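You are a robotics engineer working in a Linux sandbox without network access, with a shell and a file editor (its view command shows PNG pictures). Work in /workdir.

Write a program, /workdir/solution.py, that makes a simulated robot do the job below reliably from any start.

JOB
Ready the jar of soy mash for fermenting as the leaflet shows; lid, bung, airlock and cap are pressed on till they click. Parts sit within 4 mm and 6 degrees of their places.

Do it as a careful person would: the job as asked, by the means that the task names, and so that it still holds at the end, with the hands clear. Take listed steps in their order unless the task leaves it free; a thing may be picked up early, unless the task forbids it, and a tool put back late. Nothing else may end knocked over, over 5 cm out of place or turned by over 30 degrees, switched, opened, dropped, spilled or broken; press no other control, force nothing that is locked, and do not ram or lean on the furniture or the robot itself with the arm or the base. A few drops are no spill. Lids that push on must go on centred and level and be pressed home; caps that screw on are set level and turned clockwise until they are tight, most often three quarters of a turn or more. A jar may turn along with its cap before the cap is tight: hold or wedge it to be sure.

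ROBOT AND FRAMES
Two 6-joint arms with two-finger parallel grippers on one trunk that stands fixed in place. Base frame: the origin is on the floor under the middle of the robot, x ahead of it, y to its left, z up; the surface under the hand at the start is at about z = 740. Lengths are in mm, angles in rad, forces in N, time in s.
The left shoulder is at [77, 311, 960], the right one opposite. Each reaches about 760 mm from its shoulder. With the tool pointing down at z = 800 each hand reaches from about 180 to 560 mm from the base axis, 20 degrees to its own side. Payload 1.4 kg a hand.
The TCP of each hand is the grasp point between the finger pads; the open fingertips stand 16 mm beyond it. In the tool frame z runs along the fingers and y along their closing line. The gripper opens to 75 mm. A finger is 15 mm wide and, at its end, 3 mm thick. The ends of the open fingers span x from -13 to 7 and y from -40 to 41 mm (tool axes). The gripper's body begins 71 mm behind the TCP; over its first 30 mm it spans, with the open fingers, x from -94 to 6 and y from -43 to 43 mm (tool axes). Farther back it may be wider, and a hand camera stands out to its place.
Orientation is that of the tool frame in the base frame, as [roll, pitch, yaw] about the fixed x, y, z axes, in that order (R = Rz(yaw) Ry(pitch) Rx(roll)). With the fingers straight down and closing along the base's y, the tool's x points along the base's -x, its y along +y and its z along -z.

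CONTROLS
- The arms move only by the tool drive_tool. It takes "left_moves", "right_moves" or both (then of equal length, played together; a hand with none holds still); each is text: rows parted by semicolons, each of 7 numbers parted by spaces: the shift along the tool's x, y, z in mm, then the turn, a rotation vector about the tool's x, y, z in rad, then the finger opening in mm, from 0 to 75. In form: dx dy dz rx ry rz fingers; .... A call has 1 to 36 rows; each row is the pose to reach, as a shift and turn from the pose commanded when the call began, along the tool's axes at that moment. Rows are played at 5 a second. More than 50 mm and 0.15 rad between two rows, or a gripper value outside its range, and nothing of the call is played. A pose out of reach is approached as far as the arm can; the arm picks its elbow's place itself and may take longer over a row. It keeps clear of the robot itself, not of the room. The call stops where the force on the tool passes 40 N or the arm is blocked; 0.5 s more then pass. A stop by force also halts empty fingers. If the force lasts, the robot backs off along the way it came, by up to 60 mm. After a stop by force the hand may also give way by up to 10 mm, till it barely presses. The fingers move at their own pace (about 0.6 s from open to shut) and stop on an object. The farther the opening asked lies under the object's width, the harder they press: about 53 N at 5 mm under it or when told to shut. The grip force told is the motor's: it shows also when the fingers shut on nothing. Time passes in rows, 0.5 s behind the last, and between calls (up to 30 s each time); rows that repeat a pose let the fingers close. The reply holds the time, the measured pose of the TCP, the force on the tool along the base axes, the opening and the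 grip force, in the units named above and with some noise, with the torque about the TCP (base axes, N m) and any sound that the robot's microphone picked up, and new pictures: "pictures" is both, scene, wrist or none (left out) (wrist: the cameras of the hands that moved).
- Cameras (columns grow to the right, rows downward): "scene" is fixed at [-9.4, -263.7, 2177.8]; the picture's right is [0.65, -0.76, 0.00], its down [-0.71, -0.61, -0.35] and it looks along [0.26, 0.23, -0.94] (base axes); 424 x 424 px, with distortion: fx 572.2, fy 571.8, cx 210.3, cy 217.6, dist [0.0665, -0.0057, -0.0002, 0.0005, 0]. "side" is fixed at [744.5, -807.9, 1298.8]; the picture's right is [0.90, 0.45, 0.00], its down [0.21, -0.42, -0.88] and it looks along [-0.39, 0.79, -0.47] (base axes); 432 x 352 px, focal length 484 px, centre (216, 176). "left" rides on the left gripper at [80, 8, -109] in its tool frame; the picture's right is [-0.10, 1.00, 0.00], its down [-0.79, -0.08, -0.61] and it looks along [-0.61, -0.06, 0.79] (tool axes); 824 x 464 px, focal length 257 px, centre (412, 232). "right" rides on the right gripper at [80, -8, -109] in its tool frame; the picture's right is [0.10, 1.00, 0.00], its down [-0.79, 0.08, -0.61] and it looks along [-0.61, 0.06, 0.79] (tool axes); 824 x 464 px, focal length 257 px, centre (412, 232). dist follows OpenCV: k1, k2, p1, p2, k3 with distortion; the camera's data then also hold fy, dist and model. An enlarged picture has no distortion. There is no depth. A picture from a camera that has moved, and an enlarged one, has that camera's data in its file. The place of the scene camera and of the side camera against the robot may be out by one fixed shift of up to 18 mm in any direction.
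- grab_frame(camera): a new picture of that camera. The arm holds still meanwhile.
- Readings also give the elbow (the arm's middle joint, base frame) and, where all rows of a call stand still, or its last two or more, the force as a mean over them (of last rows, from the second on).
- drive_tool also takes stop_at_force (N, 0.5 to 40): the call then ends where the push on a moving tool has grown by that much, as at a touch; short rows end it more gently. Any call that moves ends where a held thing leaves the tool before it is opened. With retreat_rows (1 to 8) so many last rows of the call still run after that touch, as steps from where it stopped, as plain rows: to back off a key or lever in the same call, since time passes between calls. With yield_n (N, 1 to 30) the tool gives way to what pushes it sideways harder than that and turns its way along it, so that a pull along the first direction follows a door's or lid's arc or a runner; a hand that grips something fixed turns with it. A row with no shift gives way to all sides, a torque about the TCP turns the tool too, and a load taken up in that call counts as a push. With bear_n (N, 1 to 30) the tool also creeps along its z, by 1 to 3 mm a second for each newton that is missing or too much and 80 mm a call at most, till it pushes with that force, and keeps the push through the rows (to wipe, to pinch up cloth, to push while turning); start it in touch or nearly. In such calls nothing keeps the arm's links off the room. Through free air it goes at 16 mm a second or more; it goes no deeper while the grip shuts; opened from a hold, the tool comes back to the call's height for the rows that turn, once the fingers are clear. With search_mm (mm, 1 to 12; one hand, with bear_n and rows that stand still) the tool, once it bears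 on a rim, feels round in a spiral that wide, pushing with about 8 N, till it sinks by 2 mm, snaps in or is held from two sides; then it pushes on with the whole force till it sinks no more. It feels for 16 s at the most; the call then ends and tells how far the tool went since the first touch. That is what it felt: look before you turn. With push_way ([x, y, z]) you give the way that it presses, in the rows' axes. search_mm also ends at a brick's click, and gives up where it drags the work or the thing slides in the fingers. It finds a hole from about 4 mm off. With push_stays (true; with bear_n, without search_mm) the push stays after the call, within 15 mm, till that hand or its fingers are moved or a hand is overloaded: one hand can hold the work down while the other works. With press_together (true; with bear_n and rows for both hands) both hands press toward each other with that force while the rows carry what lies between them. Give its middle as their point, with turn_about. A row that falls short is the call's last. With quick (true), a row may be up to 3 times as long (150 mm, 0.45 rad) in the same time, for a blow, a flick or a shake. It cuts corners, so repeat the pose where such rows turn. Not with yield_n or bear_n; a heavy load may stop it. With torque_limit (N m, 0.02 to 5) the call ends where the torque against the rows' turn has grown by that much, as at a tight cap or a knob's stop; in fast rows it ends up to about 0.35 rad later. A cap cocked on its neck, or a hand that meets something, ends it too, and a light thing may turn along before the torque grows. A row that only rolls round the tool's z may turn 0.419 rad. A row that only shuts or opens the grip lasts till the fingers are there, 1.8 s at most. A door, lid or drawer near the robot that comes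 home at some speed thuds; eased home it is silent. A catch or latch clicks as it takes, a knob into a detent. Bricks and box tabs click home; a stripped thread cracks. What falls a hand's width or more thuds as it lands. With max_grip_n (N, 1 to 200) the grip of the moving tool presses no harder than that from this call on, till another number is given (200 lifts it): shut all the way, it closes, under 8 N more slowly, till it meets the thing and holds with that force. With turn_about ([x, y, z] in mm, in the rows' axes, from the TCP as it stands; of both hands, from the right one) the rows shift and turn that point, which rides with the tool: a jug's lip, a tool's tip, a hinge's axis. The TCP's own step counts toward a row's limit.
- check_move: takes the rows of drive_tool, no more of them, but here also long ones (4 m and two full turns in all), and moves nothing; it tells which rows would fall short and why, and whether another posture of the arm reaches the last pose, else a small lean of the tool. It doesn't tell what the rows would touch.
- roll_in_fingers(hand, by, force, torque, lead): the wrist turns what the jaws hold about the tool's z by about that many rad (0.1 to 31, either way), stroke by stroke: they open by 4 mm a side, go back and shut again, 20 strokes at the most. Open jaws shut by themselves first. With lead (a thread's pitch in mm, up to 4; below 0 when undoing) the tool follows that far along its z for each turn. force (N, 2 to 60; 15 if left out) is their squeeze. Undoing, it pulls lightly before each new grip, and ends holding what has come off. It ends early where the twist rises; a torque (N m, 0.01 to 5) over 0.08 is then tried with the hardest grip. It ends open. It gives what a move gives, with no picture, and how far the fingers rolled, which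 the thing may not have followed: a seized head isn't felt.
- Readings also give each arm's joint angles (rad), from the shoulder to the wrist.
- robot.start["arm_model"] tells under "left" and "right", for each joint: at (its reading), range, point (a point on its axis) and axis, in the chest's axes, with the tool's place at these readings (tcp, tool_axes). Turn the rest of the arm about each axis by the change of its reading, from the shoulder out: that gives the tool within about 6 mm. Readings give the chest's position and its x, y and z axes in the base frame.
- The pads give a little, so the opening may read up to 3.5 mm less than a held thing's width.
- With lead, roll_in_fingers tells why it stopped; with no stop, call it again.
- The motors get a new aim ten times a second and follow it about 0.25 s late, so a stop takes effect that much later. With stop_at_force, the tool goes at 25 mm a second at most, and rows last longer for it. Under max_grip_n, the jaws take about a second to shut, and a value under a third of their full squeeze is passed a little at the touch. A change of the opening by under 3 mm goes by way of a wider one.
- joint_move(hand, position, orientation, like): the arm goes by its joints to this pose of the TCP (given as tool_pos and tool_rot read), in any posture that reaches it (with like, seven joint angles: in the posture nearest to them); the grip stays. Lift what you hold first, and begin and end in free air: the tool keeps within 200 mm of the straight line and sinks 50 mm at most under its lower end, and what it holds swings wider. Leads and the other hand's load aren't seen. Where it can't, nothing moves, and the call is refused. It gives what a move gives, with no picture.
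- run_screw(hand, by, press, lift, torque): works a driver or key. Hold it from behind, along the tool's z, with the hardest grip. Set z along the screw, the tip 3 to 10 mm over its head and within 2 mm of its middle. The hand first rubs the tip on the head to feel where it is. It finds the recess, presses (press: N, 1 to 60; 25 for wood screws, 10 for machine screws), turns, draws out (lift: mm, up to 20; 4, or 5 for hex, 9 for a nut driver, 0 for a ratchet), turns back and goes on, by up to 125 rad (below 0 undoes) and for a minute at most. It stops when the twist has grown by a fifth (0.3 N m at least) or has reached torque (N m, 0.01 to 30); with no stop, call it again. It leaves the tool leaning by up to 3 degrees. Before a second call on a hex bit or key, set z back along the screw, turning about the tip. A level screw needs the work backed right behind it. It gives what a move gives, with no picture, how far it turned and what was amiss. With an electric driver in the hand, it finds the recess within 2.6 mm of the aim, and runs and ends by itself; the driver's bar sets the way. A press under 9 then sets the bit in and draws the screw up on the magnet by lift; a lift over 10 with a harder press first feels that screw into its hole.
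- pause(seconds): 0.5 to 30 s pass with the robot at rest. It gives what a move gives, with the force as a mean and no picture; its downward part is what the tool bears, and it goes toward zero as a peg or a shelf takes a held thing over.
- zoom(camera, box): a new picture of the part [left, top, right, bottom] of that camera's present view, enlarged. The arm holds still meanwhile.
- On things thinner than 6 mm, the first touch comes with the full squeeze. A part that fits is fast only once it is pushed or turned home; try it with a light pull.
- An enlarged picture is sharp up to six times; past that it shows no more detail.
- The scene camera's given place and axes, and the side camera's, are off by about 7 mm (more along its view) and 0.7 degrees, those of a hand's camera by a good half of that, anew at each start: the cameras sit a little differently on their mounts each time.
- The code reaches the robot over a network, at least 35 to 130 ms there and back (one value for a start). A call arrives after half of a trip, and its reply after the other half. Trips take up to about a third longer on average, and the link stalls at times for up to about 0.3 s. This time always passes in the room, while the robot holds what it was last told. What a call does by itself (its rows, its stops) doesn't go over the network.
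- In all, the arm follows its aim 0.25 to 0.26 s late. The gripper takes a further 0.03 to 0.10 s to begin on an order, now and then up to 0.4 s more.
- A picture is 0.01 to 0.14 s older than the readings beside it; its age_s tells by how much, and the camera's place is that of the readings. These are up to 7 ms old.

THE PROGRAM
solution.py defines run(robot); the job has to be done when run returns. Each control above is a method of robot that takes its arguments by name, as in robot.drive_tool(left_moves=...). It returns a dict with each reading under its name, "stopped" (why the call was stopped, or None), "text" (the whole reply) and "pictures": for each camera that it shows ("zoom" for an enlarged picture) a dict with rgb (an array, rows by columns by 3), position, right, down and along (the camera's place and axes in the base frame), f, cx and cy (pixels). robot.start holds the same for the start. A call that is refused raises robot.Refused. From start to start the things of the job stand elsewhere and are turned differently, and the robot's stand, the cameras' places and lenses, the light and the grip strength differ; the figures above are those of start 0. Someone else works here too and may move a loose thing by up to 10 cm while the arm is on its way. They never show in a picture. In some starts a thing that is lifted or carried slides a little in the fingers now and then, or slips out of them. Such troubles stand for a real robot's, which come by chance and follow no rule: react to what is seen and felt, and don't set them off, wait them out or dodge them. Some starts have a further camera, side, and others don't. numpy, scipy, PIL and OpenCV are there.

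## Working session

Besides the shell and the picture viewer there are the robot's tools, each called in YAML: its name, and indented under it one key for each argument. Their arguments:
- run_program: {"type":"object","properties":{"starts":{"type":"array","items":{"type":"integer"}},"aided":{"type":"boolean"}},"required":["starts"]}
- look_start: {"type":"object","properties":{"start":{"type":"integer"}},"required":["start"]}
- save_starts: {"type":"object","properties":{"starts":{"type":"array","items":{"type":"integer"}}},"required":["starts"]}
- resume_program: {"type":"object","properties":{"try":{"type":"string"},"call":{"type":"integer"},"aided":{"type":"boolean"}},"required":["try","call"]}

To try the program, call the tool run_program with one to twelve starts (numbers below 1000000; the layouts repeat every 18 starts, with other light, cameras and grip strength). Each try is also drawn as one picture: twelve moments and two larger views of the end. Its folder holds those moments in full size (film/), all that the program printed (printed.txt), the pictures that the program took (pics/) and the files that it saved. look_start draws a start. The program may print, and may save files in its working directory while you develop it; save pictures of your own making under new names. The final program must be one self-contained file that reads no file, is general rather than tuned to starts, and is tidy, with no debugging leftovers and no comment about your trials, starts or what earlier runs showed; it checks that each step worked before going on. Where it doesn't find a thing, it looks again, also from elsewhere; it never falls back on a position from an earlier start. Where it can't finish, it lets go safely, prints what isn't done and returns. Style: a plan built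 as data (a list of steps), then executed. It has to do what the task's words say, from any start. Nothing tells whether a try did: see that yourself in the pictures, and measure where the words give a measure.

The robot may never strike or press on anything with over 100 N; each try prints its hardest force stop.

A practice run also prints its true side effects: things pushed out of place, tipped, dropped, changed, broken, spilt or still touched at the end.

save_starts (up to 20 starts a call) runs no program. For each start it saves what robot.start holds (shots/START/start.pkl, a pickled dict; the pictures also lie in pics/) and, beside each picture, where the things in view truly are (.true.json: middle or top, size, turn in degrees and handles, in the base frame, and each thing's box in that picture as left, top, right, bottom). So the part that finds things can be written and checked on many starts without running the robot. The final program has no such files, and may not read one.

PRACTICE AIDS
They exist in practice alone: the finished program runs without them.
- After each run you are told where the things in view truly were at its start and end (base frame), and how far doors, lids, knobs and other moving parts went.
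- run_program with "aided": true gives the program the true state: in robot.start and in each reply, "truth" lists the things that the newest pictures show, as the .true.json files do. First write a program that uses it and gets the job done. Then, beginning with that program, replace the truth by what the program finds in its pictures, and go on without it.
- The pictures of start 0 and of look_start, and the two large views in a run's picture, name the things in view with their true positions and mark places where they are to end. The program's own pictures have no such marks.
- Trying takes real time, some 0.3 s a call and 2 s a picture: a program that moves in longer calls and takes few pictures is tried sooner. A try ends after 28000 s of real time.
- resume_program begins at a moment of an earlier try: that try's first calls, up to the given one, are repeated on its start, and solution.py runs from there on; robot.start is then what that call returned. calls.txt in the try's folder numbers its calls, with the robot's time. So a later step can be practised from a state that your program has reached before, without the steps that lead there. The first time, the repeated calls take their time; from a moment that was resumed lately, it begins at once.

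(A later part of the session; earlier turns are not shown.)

resume_program:
  try: "037_start190"
  call: 288

```text
start 190: the program ran to its end; ended at 672 s after 12 calls; force stops 0; side effects: none; picture: runs/042_start190/film.png
truly, at the start (base frame, mm): mash jar middle [519.0, 40.0, 800.0], turned 64.0 degrees; pressing plate middle [611.0, 422.0, 769.0], turned 101.0 degrees; stoneware weight middle [423.0, 385.0, 758.0], turned -90.0 degrees; stoneware weight middle [423.0, 295.0, 758.0], turned -90.0 degrees; sealing ring middle [518.0, 215.0, 754.0], turned -90.0 degrees; airlock float middle [397.0, -361.0, 754.0], turned 150.0 degrees; dial thermometer middle [231.0, -136.0, 774.0], turned -81.0 degrees; jar lid middle [503.0, -126.0, 765.0], turned -87.0 degrees; bored bung middle [383.0, -116.0, 761.0], turned -173.0 degrees; airlock middle [461.0, -325.0, 783.0], turned -82.0 degrees; airlock cap middle [372.0, -287.0, 755.0], turned -20.0 degrees; weight board middle [483.0, 290.0, 745.0], turned -90.0 degrees; airlock board middle [469.0, -207.0, 765.0], turned -87.0 degrees
truly, at the end (base frame, mm): mash jar middle [519.0, 40.0, 800.0], turned 64.0 degrees; pressing plate middle [514.0, 27.0, 829.0], turned 57.0 degrees; stoneware weight middle [514.0, 26.0, 819.0], turned -109.0 degrees; sealing ring middle [512.0, 25.0, 844.0], turned -116.0 degrees; airlock float middle [397.0, -361.0, 754.0], turned 150.0 degrees; dial thermometer middle [231.0, -136.0, 774.0], turned -81.0 degrees; jar lid middle [512.0, 26.0, 865.0], turned -75.0 degrees; bored bung middle [512.0, 26.0, 881.0], turned -173.0 degrees; airlock middle [512.0, 26.0, 905.0], turned -39.0 degrees; airlock cap middle [372.0, -287.0, 755.0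], turned -20.0 degrees; weight board middle [483.0, 290.0, 745.0], turned -90.0 degrees; jar leaflet middle [730.0, 73.0, 873.0], turned -91.0 degrees; airlock board middle [469.0, -207.0, 765.0], turned -87.0 degrees
1 [0.3 0.8 0. ]
dip [0.1, -0.5, -2.7, -0.2, 0.4, 0.1] F [-1.7, -0.7, 0.4] w 0.0 []
press2.5 [0.9, -0.8, -1.9, -0.0, 0.2, -0.0] F [2.4, 2.6, 0.1] w 0.0 []
press4 [1.1, -1.5, -3.2, -0.0, 0.3, -0.1] F [-1.1, -1.3, -0.6] w 0.0 ['snap']
press6 [1.4, -0.9, -3.3, -0.1, 0.4, -0.1] F [-2.8, -0.7, -1.6] w 0.0 []
press9 [1.4, -1.0, -3.5, -0.1, 0.4, -0.1] F [-0.4, 0.4, 0.7] w 0.0 []
press12 [0.6, 0.2, -3.3, -0.1, 0.5, 0.0] F [0.1, 0.2, -0.2] w 0.0 []
press16 [1.0, 0.1, -3.1, -0.2, 0.6, -0.0] F [-0.6, -0.9, -0.1] w 0.0 []
```

resume_program:
  try: "037_start190"
  call: 288

```text
start 190: the program ran to its end; ended at 672 s after 12 calls; force stops 0; side effects: none; picture: runs/043_start190/film.png
truly, at the start (base frame, mm): mash jar middle [519.0, 40.0, 800.0], turned 64.0 degrees; pressing plate middle [611.0, 422.0, 769.0], turned 101.0 degrees; stoneware weight middle [423.0, 385.0, 758.0], turned -90.0 degrees; stoneware weight middle [423.0, 295.0, 758.0], turned -90.0 degrees; sealing ring middle [518.0, 215.0, 754.0], turned -90.0 degrees; airlock float middle [397.0, -361.0, 754.0], turned 150.0 degrees; dial thermometer middle [231.0, -136.0, 774.0], turned -81.0 degrees; jar lid middle [503.0, -126.0, 765.0], turned -87.0 degrees; bored bung middle [383.0, -116.0, 761.0], turned -173.0 degrees; airlock middle [461.0, -325.0, 783.0], turned -82.0 degrees; airlock cap middle [372.0, -287.0, 755.0], turned -20.0 degrees; weight board middle [483.0, 290.0, 745.0], turned -90.0 degrees; airlock board middle [469.0, -207.0, 765.0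], turned -87.0 degrees
truly, at the end (base frame, mm): mash jar middle [519.0, 40.0, 800.0], turned 64.0 degrees; pressing plate middle [514.0, 27.0, 829.0], turned 57.0 degrees; stoneware weight middle [514.0, 26.0, 819.0], turned -109.0 degrees; sealing ring middle [512.0, 25.0, 844.0], turned -116.0 degrees; airlock float middle [397.0, -361.0, 754.0], turned 150.0 degrees; dial thermometer middle [231.0, -136.0, 774.0], turned -81.0 degrees; jar lid middle [512.0, 26.0, 865.0], turned -75.0 degrees; bored bung middle [512.0, 26.0, 881.0], turned -173.0 degrees; airlock middle [512.0, 26.0, 905.0], turned -39.0 degrees; airlock cap middle [372.0, -287.0, 755.0], turned -20.0 degrees; weight board middle [483.0, 290.0, 745.0], turned -90.0 degrees; jar leaflet middle [730.0, 73.0, 873.0], turned -91.0 degrees; airlock board middle [469.0, -207.0, 765.0], turned -87.0 degrees
2 [ 0.2 -0.5  0. ]
dip [0.3, 0.3, -3.0, -0.1, 0.1, -0.1] F [-2.6, -2.5, -0.5] w 0.0 ['snap']
press2.5 [1.2, -0.5, -3.3, -0.1, 0.1, -0.2] F [1.4, -0.1, 2.1] w 0.0 []
press4 [1.1, -0.5, -3.2, -0.1, 0.2, -0.1] F [3.1, 1.5, 1.6] w 0.0 []
press6 [1.6, -0.0, -3.5, -0.1, 0.3, -0.1] F [-0.7, -0.3, -0.1] w 0.0 []
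press9 [1.5, 0.2, -3.6, -0.0, 0.3, -0.1] F [-0.2, -0.2, 1.3] w 0.0 []
press12 [0.8, 1.3, -3.3, -0.1, 0.4, -0.0] F [-0.2, -0.1, 0.7] w 0.0 []
press16 [1.0, 1.8, -2.1, -0.0, 0.3, 0.1] F [-3.3, -2.8, -0.6] w 0.0 []
```

```bash
cat /tmp/s1.txt /tmp/s2.txt
```

```text
025_start126/S001.pkl [] []
025_start127/S001.pkl [] []
025_start128/S001.pkl [] []
025_start129/S001.pkl [('dial thermometer', ([1.0, 54.0, -1.0], 86, 90))] []
025_start132/S001.pkl [] []
025_start134/S001.pkl [] []
034_start144/S001.pkl [] []
034_start145/S001.pkl [] []
034_start149/S001.pkl [] []
034_start151/S001.pkl [] []
034_start152/S001.pkl [] []
034_start154/S001.pkl [] []
036_start165/S001.pkl [] []
036_start175/S001.pkl [] []
037_start181/S001.pkl [] []
037_start183/S001.pkl [('dial thermometer', ([4.0, 53.0, -0.0], 89, 90))] []
037_start186/S001.pkl [('dial thermometer', ([5.0, -6.0, -4.0], 81, 90))] []
037_start188/S001.pkl [('bored bung', ([12.0, -65.0, -0.0], 0, 0)), ('airlock float', ([-8.0, -6.0, 0.0], 0, 0))] []
037_start190/S001.pkl [] []
037_start194/S001.pkl [('mash jar', ([2.0, 8.0, 0.0], 0, 0))] []
```

```bash
cd /workdir; ls src; wc src/*; cat src/25_shapes.py
```

```text
10_geometry.py
20_vision.py
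25_shapes.py
30_cameras.py
35_world.py
40_survey.py
50_arm.py
60_bench.py
70_planning.py
80_work.py
90_run.py
  199   942  7888 src/10_geometry.py
  370  2521 20123 src/20_vision.py
  113   743  5279 src/25_shapes.py
   66   336  3027 src/30_cameras.py
   73   427  4352 src/35_world.py
  170  1149 10208 src/40_survey.py
  214  1256 11002 src/50_arm.py
  323  1875 17071 src/60_bench.py
  144  1015  8104 src/70_planning.py
  257  1281 11137 src/80_work.py
   55   169  1629 src/90_run.py
 1984 11714 99820 total
# ---------------------------------------------------------------------------------- the things and the plan

def tube(inner, outer, low, high):
    return [(inner, low), (outer, low), (outer, high), (inner, high)]


@dataclass
class Colour:
    """A colour against the table's: the logarithms of red to green, blue to green and brightness."""

    mean: tuple
    spread: tuple

    def likeness(self, tints):
        return (1 / (1 + (((tints - np.float32(self.mean)) / np.float32(self.spread)) ** 2).sum(-1) ** 2))


@dataclass
class Site:
    """Where the fingers take a part: at a height on its axis, or so far aside of it; and how wide it is there."""

    height: float
    width: float
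    aside: float = 0.0
    cost: float = 0.0


@dataclass(eq=False)
class Thing:
    """A thing on the table; rests lists the tilts, in degrees, at which it can lie there."""

    name: str
    shape: Shape
    colour: Colour
    weight: float = 0.0
    sites: tuple = ()
    rests: tuple = (0,)
    clear: bool = False


@dataclass
class Press:
    """How a part is pressed till it clicks: the opening of the fingers, whether they lie level, and the forces to try."""

    span: float
    level: bool
    forces: tuple


@dataclass
class Step:
    """Puts a part on the axis of its base. The heights are those of the part's foot over the base's foot."""

    part: Thing
    base: Thing
    entry: float  # where it could first touch
    seat: float  # where it is home
    slide: float = 0.0  # how far above its seat it may be let go
    press: Press = None  # for a part that clicks home

    def __str__(self):
        return f"fit the {self.part.name} to the {self.base.name}"

    @property
    def depth(self):
        """How far the part must be led in."""
        return self.entry - self.seat - self.slide


CLOTH = Colour((0, 0, -0.05), (0.06, 0.06, 0.6))
WOOD = Colour((0.19, -0.14, 0.15), (0.14, 0.12, 0.4))
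WHITE = Colour((0.14, 0.08, 0.3), (0.09, 0.09, 0.35))
BROWN = Colour((0.5, -0.35, -0.6), (0.3, 0.25, 0.5))
GREY = Colour((0.155, 0.025, -0.03), (0.07, 0.06, 0.3))

JAR = Thing("jar", Shape(tube(53.2, 54, 63, 73), tube(0, 49.7, 4.5, 67.5)), Colour((0.38, -0.13, -0.4), (0.3, 0.25, 0.5)))
GLASS = Shape([(0, 0), (54, 0), (54, 100.5), (46.5, 100.5), (46.5, 120), (43, 120), (43, 67.5), (0, 67.5)])
TOWER = Shape(tube(0, 30, -70, 22))  # the room left round the capped airlock, which a light knock unlatches
SLEEVE = Thing("sleeve", Shape(tube(2.8, 8, 10, 75.5)), Colour((0.1, 0.05, 0.1), (0.15, 0.12, 0.6)))
SLEEVE_OFFSET = 79.2
LOW_POST = Thing("low post", Shape(tube(5, 12, 0, 20)), BROWN)
HIGH_POST = Thing("high post", Shape(tube(3, 10, 0, 40)), BROWN)
PLATE = Thing("pressing plate", Shape([(0, 0), (39.5, 0), (41.5, 2), (41.5, 5), (6, 5), (6, 46), (5, 47), (0, 47)]),
              WHITE, 0.36, (Site(39, 12),))
WEIGHTS = [Thing(name, Shape([(6.9, 0), (27, 0), (27, 16), (7.9, 16), (6.9, 15)]), GREY, 0.77, (Site(15, 54),))
           for name in ("first weight", "second weight")]
RING = Thing("sealing ring", Shape([(49, 0), (53.8, 0), (53.8, 9), (48, 9), (48, 1)]),
             Colour((0.75, -0.53, -0.4), (0.3, 0.22, 0.5)), 0.2, (Site(11.5, 6, 51), Site(11.5, 6, -51)))
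LID = Thing("lid", Shape([(10.3, 10), (47.5, 10), (47.5, 0), (52.5, 0), (52.5, 14), (25, 14), (25, 30), (11.1, 30), (10.3, 29.2)]),
            WHITE, 0.85, (Site(25, 50),))
BUNG = Thing("bung", Shape([(4.9, 0), (9.2, 0), (10, 0.8), (10, 11), (15, 11), (15, 22), (5.5, 22), (4.9, 21.4)]),
             Colour((0.14, 0.08, -1.4), (0.15, 0.15, 0.7)), 0.1, (Site(21.5, 30), Site(17, 30, cost=1)), (0, 90, 180))
AIRLOCK = Thing("airlock", Shape([(0, 0), (3.35, 0), (4.55, 1.2), (4.55, 20.6), (17, 20.6), (17, 66), (14, 66), (14, 24), (0, 24)]),
                Colour((0.07, 0.09, -0.08), (0.09, 0.07, 0.35)), 0.18, (Site(50, 34), Site(42, 34, cost=1)), (0, 90, 180), clear=True)
FLOAT = Thing("float", Shape([(0, 0), (11, 0), (11, 27), (10, 28), (0, 28)]),
              Colour((-0.55, -0.4, -0.1), (0.38, 0.25, 0.6)), 0.05, (Site(25, 22), Site(17, 22, cost=1)), (0, 90))
CAP = Thing("cap", Shape([(0, 10), (17.5, 10), (17.5, 0), (21, 0), (21, 13), (20, 14), (0, 14)]),
            Colour((1.15, -0.08, -0.9), (0.55, 0.25, 0.7)), 0.1, (Site(11.5, 42), Site(7, 42, cost=1)), (0, 90, 180))
THERMOMETER = Thing("thermometer", Shape([(0, 0), (1, 0), (2.5, 3.5), (2.5, 54), (15, 54), (16, 55), (16, 66.2), (15, 67.2), (0, 67.2)]),
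                    Colour((0.14, 0.05, -0.1), (0.09, 0.1, 0.9)), 0.25, (Site(60.5, 32), Site(40, 5, cost=2), Site(28, 5, cost=3)), (76, 90, 180))

PLAN = [
    Step(PLATE, JAR, entry=120, seat=65.5, slide=8),
    Step(WEIGHTS[0], PLATE, entry=47, seat=5, slide=28),
    Step(WEIGHTS[1], PLATE, entry=47, seat=21, slide=16),
    Step(RING, JAR, entry=120, seat=100.5, slide=19),
    Step(LID, JAR, entry=120, seat=110, slide=2, press=Press(30, False, (11, 16, 20, 24))),
    Step(BUNG, LID, entry=30, seat=20, slide=4, press=Press(16, False, (4, 7, 11, 16))),
    Step(AIRLOCK, BUNG, entry=22, seat=2, slide=8, press=Press(28, True, (2.5, 4, 6, 9))),
    Step(FLOAT, AIRLOCK, entry=66, seat=30, slide=30),
    Step(CAP, AIRLOCK, entry=66, seat=56, slide=5, press=Press(0, True, (2.5, 4, 6, 9))),
    Step(THERMOMETER, SLEEVE, entry=75.5, seat=21.5, slide=36),
]
```

```bash
cd /workdir; cat src/80_work.py
```

```text
# ---------------------------------------------------------------------------------- the work

def take(bench, step):
    """Measures a part from close by and picks it up; gives the transfer that this begins."""
    part = step.part
    for _ in range(4):
        transfer, before = plan_transfer(bench, step), bench.pose(part)
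        arm = transfer.arm
        bench.tried.append(transfer.pick)
        bench.move(arm, raised(transfer.pick))
        if part not in bench.look(arm, [part], loose=True):
            bench.refuted.append(before.at(part.shape.middle))
            raise Setback(f"the {part.name} is not where it was")
        change = misfit(before, bench.pose(part))
        if length(change[:3]) < 6 and length(change[3:]) < 6 * DEGREE:
            break
    tool, site = transfer.pick.carried(before, bench.pose(part)), transfer.hold.site
    arm.opening = site.width + GAPE
    arm.glide(raised(tool, 30))
    arm.glide(tool, 5)
    arm.settle(tool, GRIP_POINT, 1.0)
    if not arm.grips(site):
        raise Setback(f"the fingers missed the {part.name}")
    arm.load, arm.load_seat, arm.hold = part, arm.tool.inverse() * bench.pose(part), transfer.hold
    lift_load(bench, arm)
    bench.forget_clicks()
    return transfer


def lift_load(bench, arm):
    """Lifts the load clear of all things; one that does not come along is let go."""
    part = arm.load
    if not arm.comes_loose():
        release(bench, arm)
        raise Setback(f"the {part.name} is stuck")
    bench.lift(arm, 25)


def resume(bench, step):
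    """The transfer that goes on with a part still in a hand; None if there is no such part."""
    for arm in bench.arms:
        if arm.load:
            for cost, tool in rate_places(bench, arm, step, [arm.hold]).values():
                return Transfer(cost, arm, arm.hold, arm.tool, tool)
            put_aside(bench, arm)
    return None


def release(bench, arm):
    """Lets go of the load, opening as far as there is room, and lifts the hand off it."""
    part, obstacles = arm.load, bench.obstacles(without=arm.load)
    bench.marks[part] = Landmark(bench.pose(part), 5, 5, 0.15)
    arm.load = None
    roomy = [gape for gape in (14, 20) if clearance(hand_cloud(arm.width + gape), [arm.tool], obstacles)[0] > 3]
    arm.set_fingers(arm.width + max(roomy, default=8))
    if arm.width < arm.opening - 4:
        raise Setback(f"the fingers do not open from the {part.name}")
    bench.lift(arm, 25)


def lay_down(bench, arm, tool):
    bench.move(arm, raised(tool))
    arm.glide(tool, 5)
    release(bench, arm)


def put_aside(bench, arm):
    """Lays the load on bare table."""
    places = [place for pose in staging_poses(bench, arm, arm.load)
              for place in rate_holds(bench, arm, arm.load, pose, [arm.hold]).values()]
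    if not places:
        raise Setback(f"there is no room for the {arm.load.name}")
    lay_down(bench, arm, min(places, key=lambda place: place[0])[1])


def watch(bench, arm, step, doubt):
    """Measures the held part and its base afresh with both hands' cameras; if need be, again and more widely."""
    expected = bench.pose(step.base).position
    for doubt in doubt, doubt + 5:
        bench.marks[step.part] = Landmark(bench.pose(step.part), doubt, doubt, 1.5 * DEGREE * doubt)
        bench.stand(step.base, expected, doubt)
        found = {}
        for hand in arm, bench.other(arm):
            for thing, quality in bench.look(hand, [step.part, step.base]).items():
                found[thing] = max(quality, found.get(thing, 0))
        if min(found.get(step.part, 0), found.get(step.base, 0)) > 0.6:
            arm.load_seat = arm.tool.inverse() * bench.marks[step.part].pose
            return bench.shift_assembly(step.base, bench.pose(step.base).position - expected)
    missing = min(step.base, step.part, key=lambda thing: found.get(thing, 0))
    if missing is step.base:
        del bench.marks[missing]
    raise Setback(f"the {missing.name} is not to be seen")


def tool_for(bench, arm, pose):
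    """The tool pose that brings the load to a pose."""
    return arm.tool.carried(bench.pose(arm.load), pose)


def align(bench, arm, step):
    """Brings the held part upright and centred, just over the mouth of its base."""
    for tolerance in 0.6, 0.7, 0.8, 1.0, 1.2, 1.5, 2.0:
        goal = tool_for(bench, arm, over_base(bench, step, step.entry + 3))
        if length(goal.position - arm.tool.position) > 4:
            arm.glide(goal, 4)
        arm.settle(goal, arm.load_seat.position)
        watch(bench, arm, step, 1.5)
        miss = misfit(bench.pose(step.part), over_base(bench, step, step.entry + 3))
        if length(miss[:2]) < tolerance and -4 < miss[2] < 2.2 and length(miss[3:]) < 2.5 * DEGREE:
            return
    raise Setback(f"the {step.part.name} does not come into line")


def lower(bench, arm, step):
    """Lowers the held part into its base and tells whether it went in.

    A part that clicks stops short of its catch; any other goes as deep as there is room for the fingers.
    """
    def depth():
        return over_base(bench, step, step.entry).position[2] - bench.pose(step.part).position[2]

    depths = step.depth + np.arange(1 if step.press else step.slide + 1)
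    tools = [tool_for(bench, arm, over_base(bench, step, height)) for height in step.entry - depths]
    gaps = clearance(hand_cloud(arm.width + 9), [tool.moved(-5 * UP) for tool in tools], bench.obstacles(without=step.part))
    last = max(np.cumprod(gaps > 0).sum() - 1, 0)
    for _ in range(3):
        if depths[last] - depth() > 10 and depth() > 2:
            arm.glide(tools[last], 3)
        elif depths[last] - depth() > 1.5:
            arm.dip(min(depths[last] - depth(), 8))
    return depth() > min(depths[last] / 2, depths[last] - 2.5)


def approach(bench, step, transfer):
    """Takes the working hand over the base of a step, and the other to where it can watch."""
    bench.tried.append(transfer.place)
    bench.move(transfer.arm, transfer.place.moved(UP * (step.depth + 25)))
    bench.move(bench.other(transfer.arm), watch_post(bench, step, transfer))


def insert(bench, step, transfer):
    """Carries the held part to its base, puts it in and lets go."""
    arm = transfer.arm
    approach(bench, step, transfer)
    watch(bench, arm, step, 5)
    arm.glide(tool_for(bench, arm, over_base(bench, step, step.entry + 14)))
    for _ in range(4):
        align(bench, arm, step)
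        if lower(bench, arm, step) or not arm.comes_loose():
            return release(bench, arm)
        arm.glide(tool_for(bench, arm, over_base(bench, step, step.entry + 10)), 4)
        watch(bench, arm, step, 3)
    raise Setback(f"the {step.part.name} does not go in")


def check(bench, arm, step, proud=0.0):
    """Measures whether a part sits in its place, or at most so far proud of it; a no is measured twice.

    A part that is not seen on its base at all is no longer among the known things.
    """
    for hands, doubt in ((arm, bench.other(arm)), 2.5), ((bench.other(arm), arm), 6):
        expected = over_base(bench, step, step.seat + proud / 3)
        bench.marks[step.part] = Landmark(expected, doubt, doubt + proud / 3, 1.5 * DEGREE * doubt)
        quality = max(bench.look(hand, [step.part, step.base]).get(step.part, 0) for hand in hands)
        miss = misfit(over_base(bench, step, step.seat), bench.pose(step.part))
        seen = quality > 0.6 and miss[2] > -4
        if seen and length(miss[:2]) < 4 and miss[2] < 3 + proud and length(miss[3:]) < (8 if proud else 5) * DEGREE:
            return True
    if not seen:
        del bench.marks[step.part]
    return False


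def level_hand(bench, arm, step):
    """Brings a hand over a part with its fingers level, so that its wrist alone can move them straight down."""
    hold = Hold(Site(step.part.shape.height + 20, step.press.span), 87 * DEGREE)
    for _, tool in rate_holds(bench, arm, step.part, over_base(bench, step, step.seat), [hold], hover=25).values():
        bench.move(arm, tool)
        bench.look(arm, [step.part, step.base])
        return WRIST
    return SHOULDER


def press_home(bench, arm, step):
    """Presses on a part with the fingertips, harder each time, until it clicks.

    A grip or a sideways push could pry the bung loose at the moment when a part above it snaps in.
    """
    joint = level_hand(bench, arm, step) if step.press.level else SHOULDER
    top = bench.pose(step.part).at(step.part.shape.height)
    over = arm.tool.moved(top + 3 * UP - arm.tool.outward(FINGERTIP))
    arm.set_fingers(step.press.span)
    arm.glide(over.moved(10 * UP))
    arm.glide(over, 4)
    arm.settle(over, FINGERTIP, 0.8)
    arm.dip(arm.tool.outward(FINGERTIP)[2] - over_base(bench, step, step.seat).at(step.part.shape.height)[2], joint)
    for force in step.press.forces:
        if not bench.clicked:
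            with contextlib.suppress(Setback):
                arm.press(force, joint)
    bench.lift(arm, 20)


def secure(bench, arm, step):
    """Tells whether a part that was let go is home: seen in its place, or heard to click when pressed there."""
    if not step.press:
        return check(bench, arm, step)
    if not bench.clicked and check(bench, arm, step, step.entry - step.seat - 4.5):
        press_home(bench, arm, step)
    if bench.clicked:
        bench.stand(step.part, over_base(bench, step, step.seat).position)
    return bench.clicked


def inspect(bench, step):
    """Takes both hands to where they see the place of a part, and gives the one that could press on it."""
    bench.marks[step.part] = Landmark(over_base(bench, step, step.seat))
    places = [Transfer(cost, arm, hold, tool, tool) for arm in bench.arms
              for hold, (cost, tool) in rate_places(bench, arm, step, possible_holds(step.part)).items()]
    if not places:
        raise Setback(f"the {step.base.name} is out of reach")
    transfer = min(places, key=lambda place: place.cost)
    approach(bench, step, transfer)
    return transfer.arm


def fit(bench, step):
    """Does one step of the plan. A part that is nowhere on the table may be in its place already."""
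    bench.seek(step.base)
    if step.part not in bench.marks and secure(bench, inspect(bench, step), step):
        return
    bench.seek(step.part)
    for _ in range(5):
        transfer = resume(bench, step) or take(bench, step)
        if not transfer.final:
            lay_down(bench, transfer.arm, transfer.place)
            continue
        insert(bench, step, transfer)
        if secure(bench, transfer.arm, step):
            return
        if step.part not in bench.marks:
            break
    raise Setback(f"the {step.part.name} does not stay in its place")


def withdraw(bench):
    """Frees the hands after a setback. A part that is still well held stays in its hand."""
    for arm in bench.arms:
        if arm.load and not arm.grips(arm.hold.site):
            del bench.marks[arm.load]
            arm.load = None
        if arm.load:
            lift_load(bench, arm)
            continue
        if arm.opening == 0:
            arm.set_fingers(arm.width + 8)
        bench.lift(arm, 10)
```

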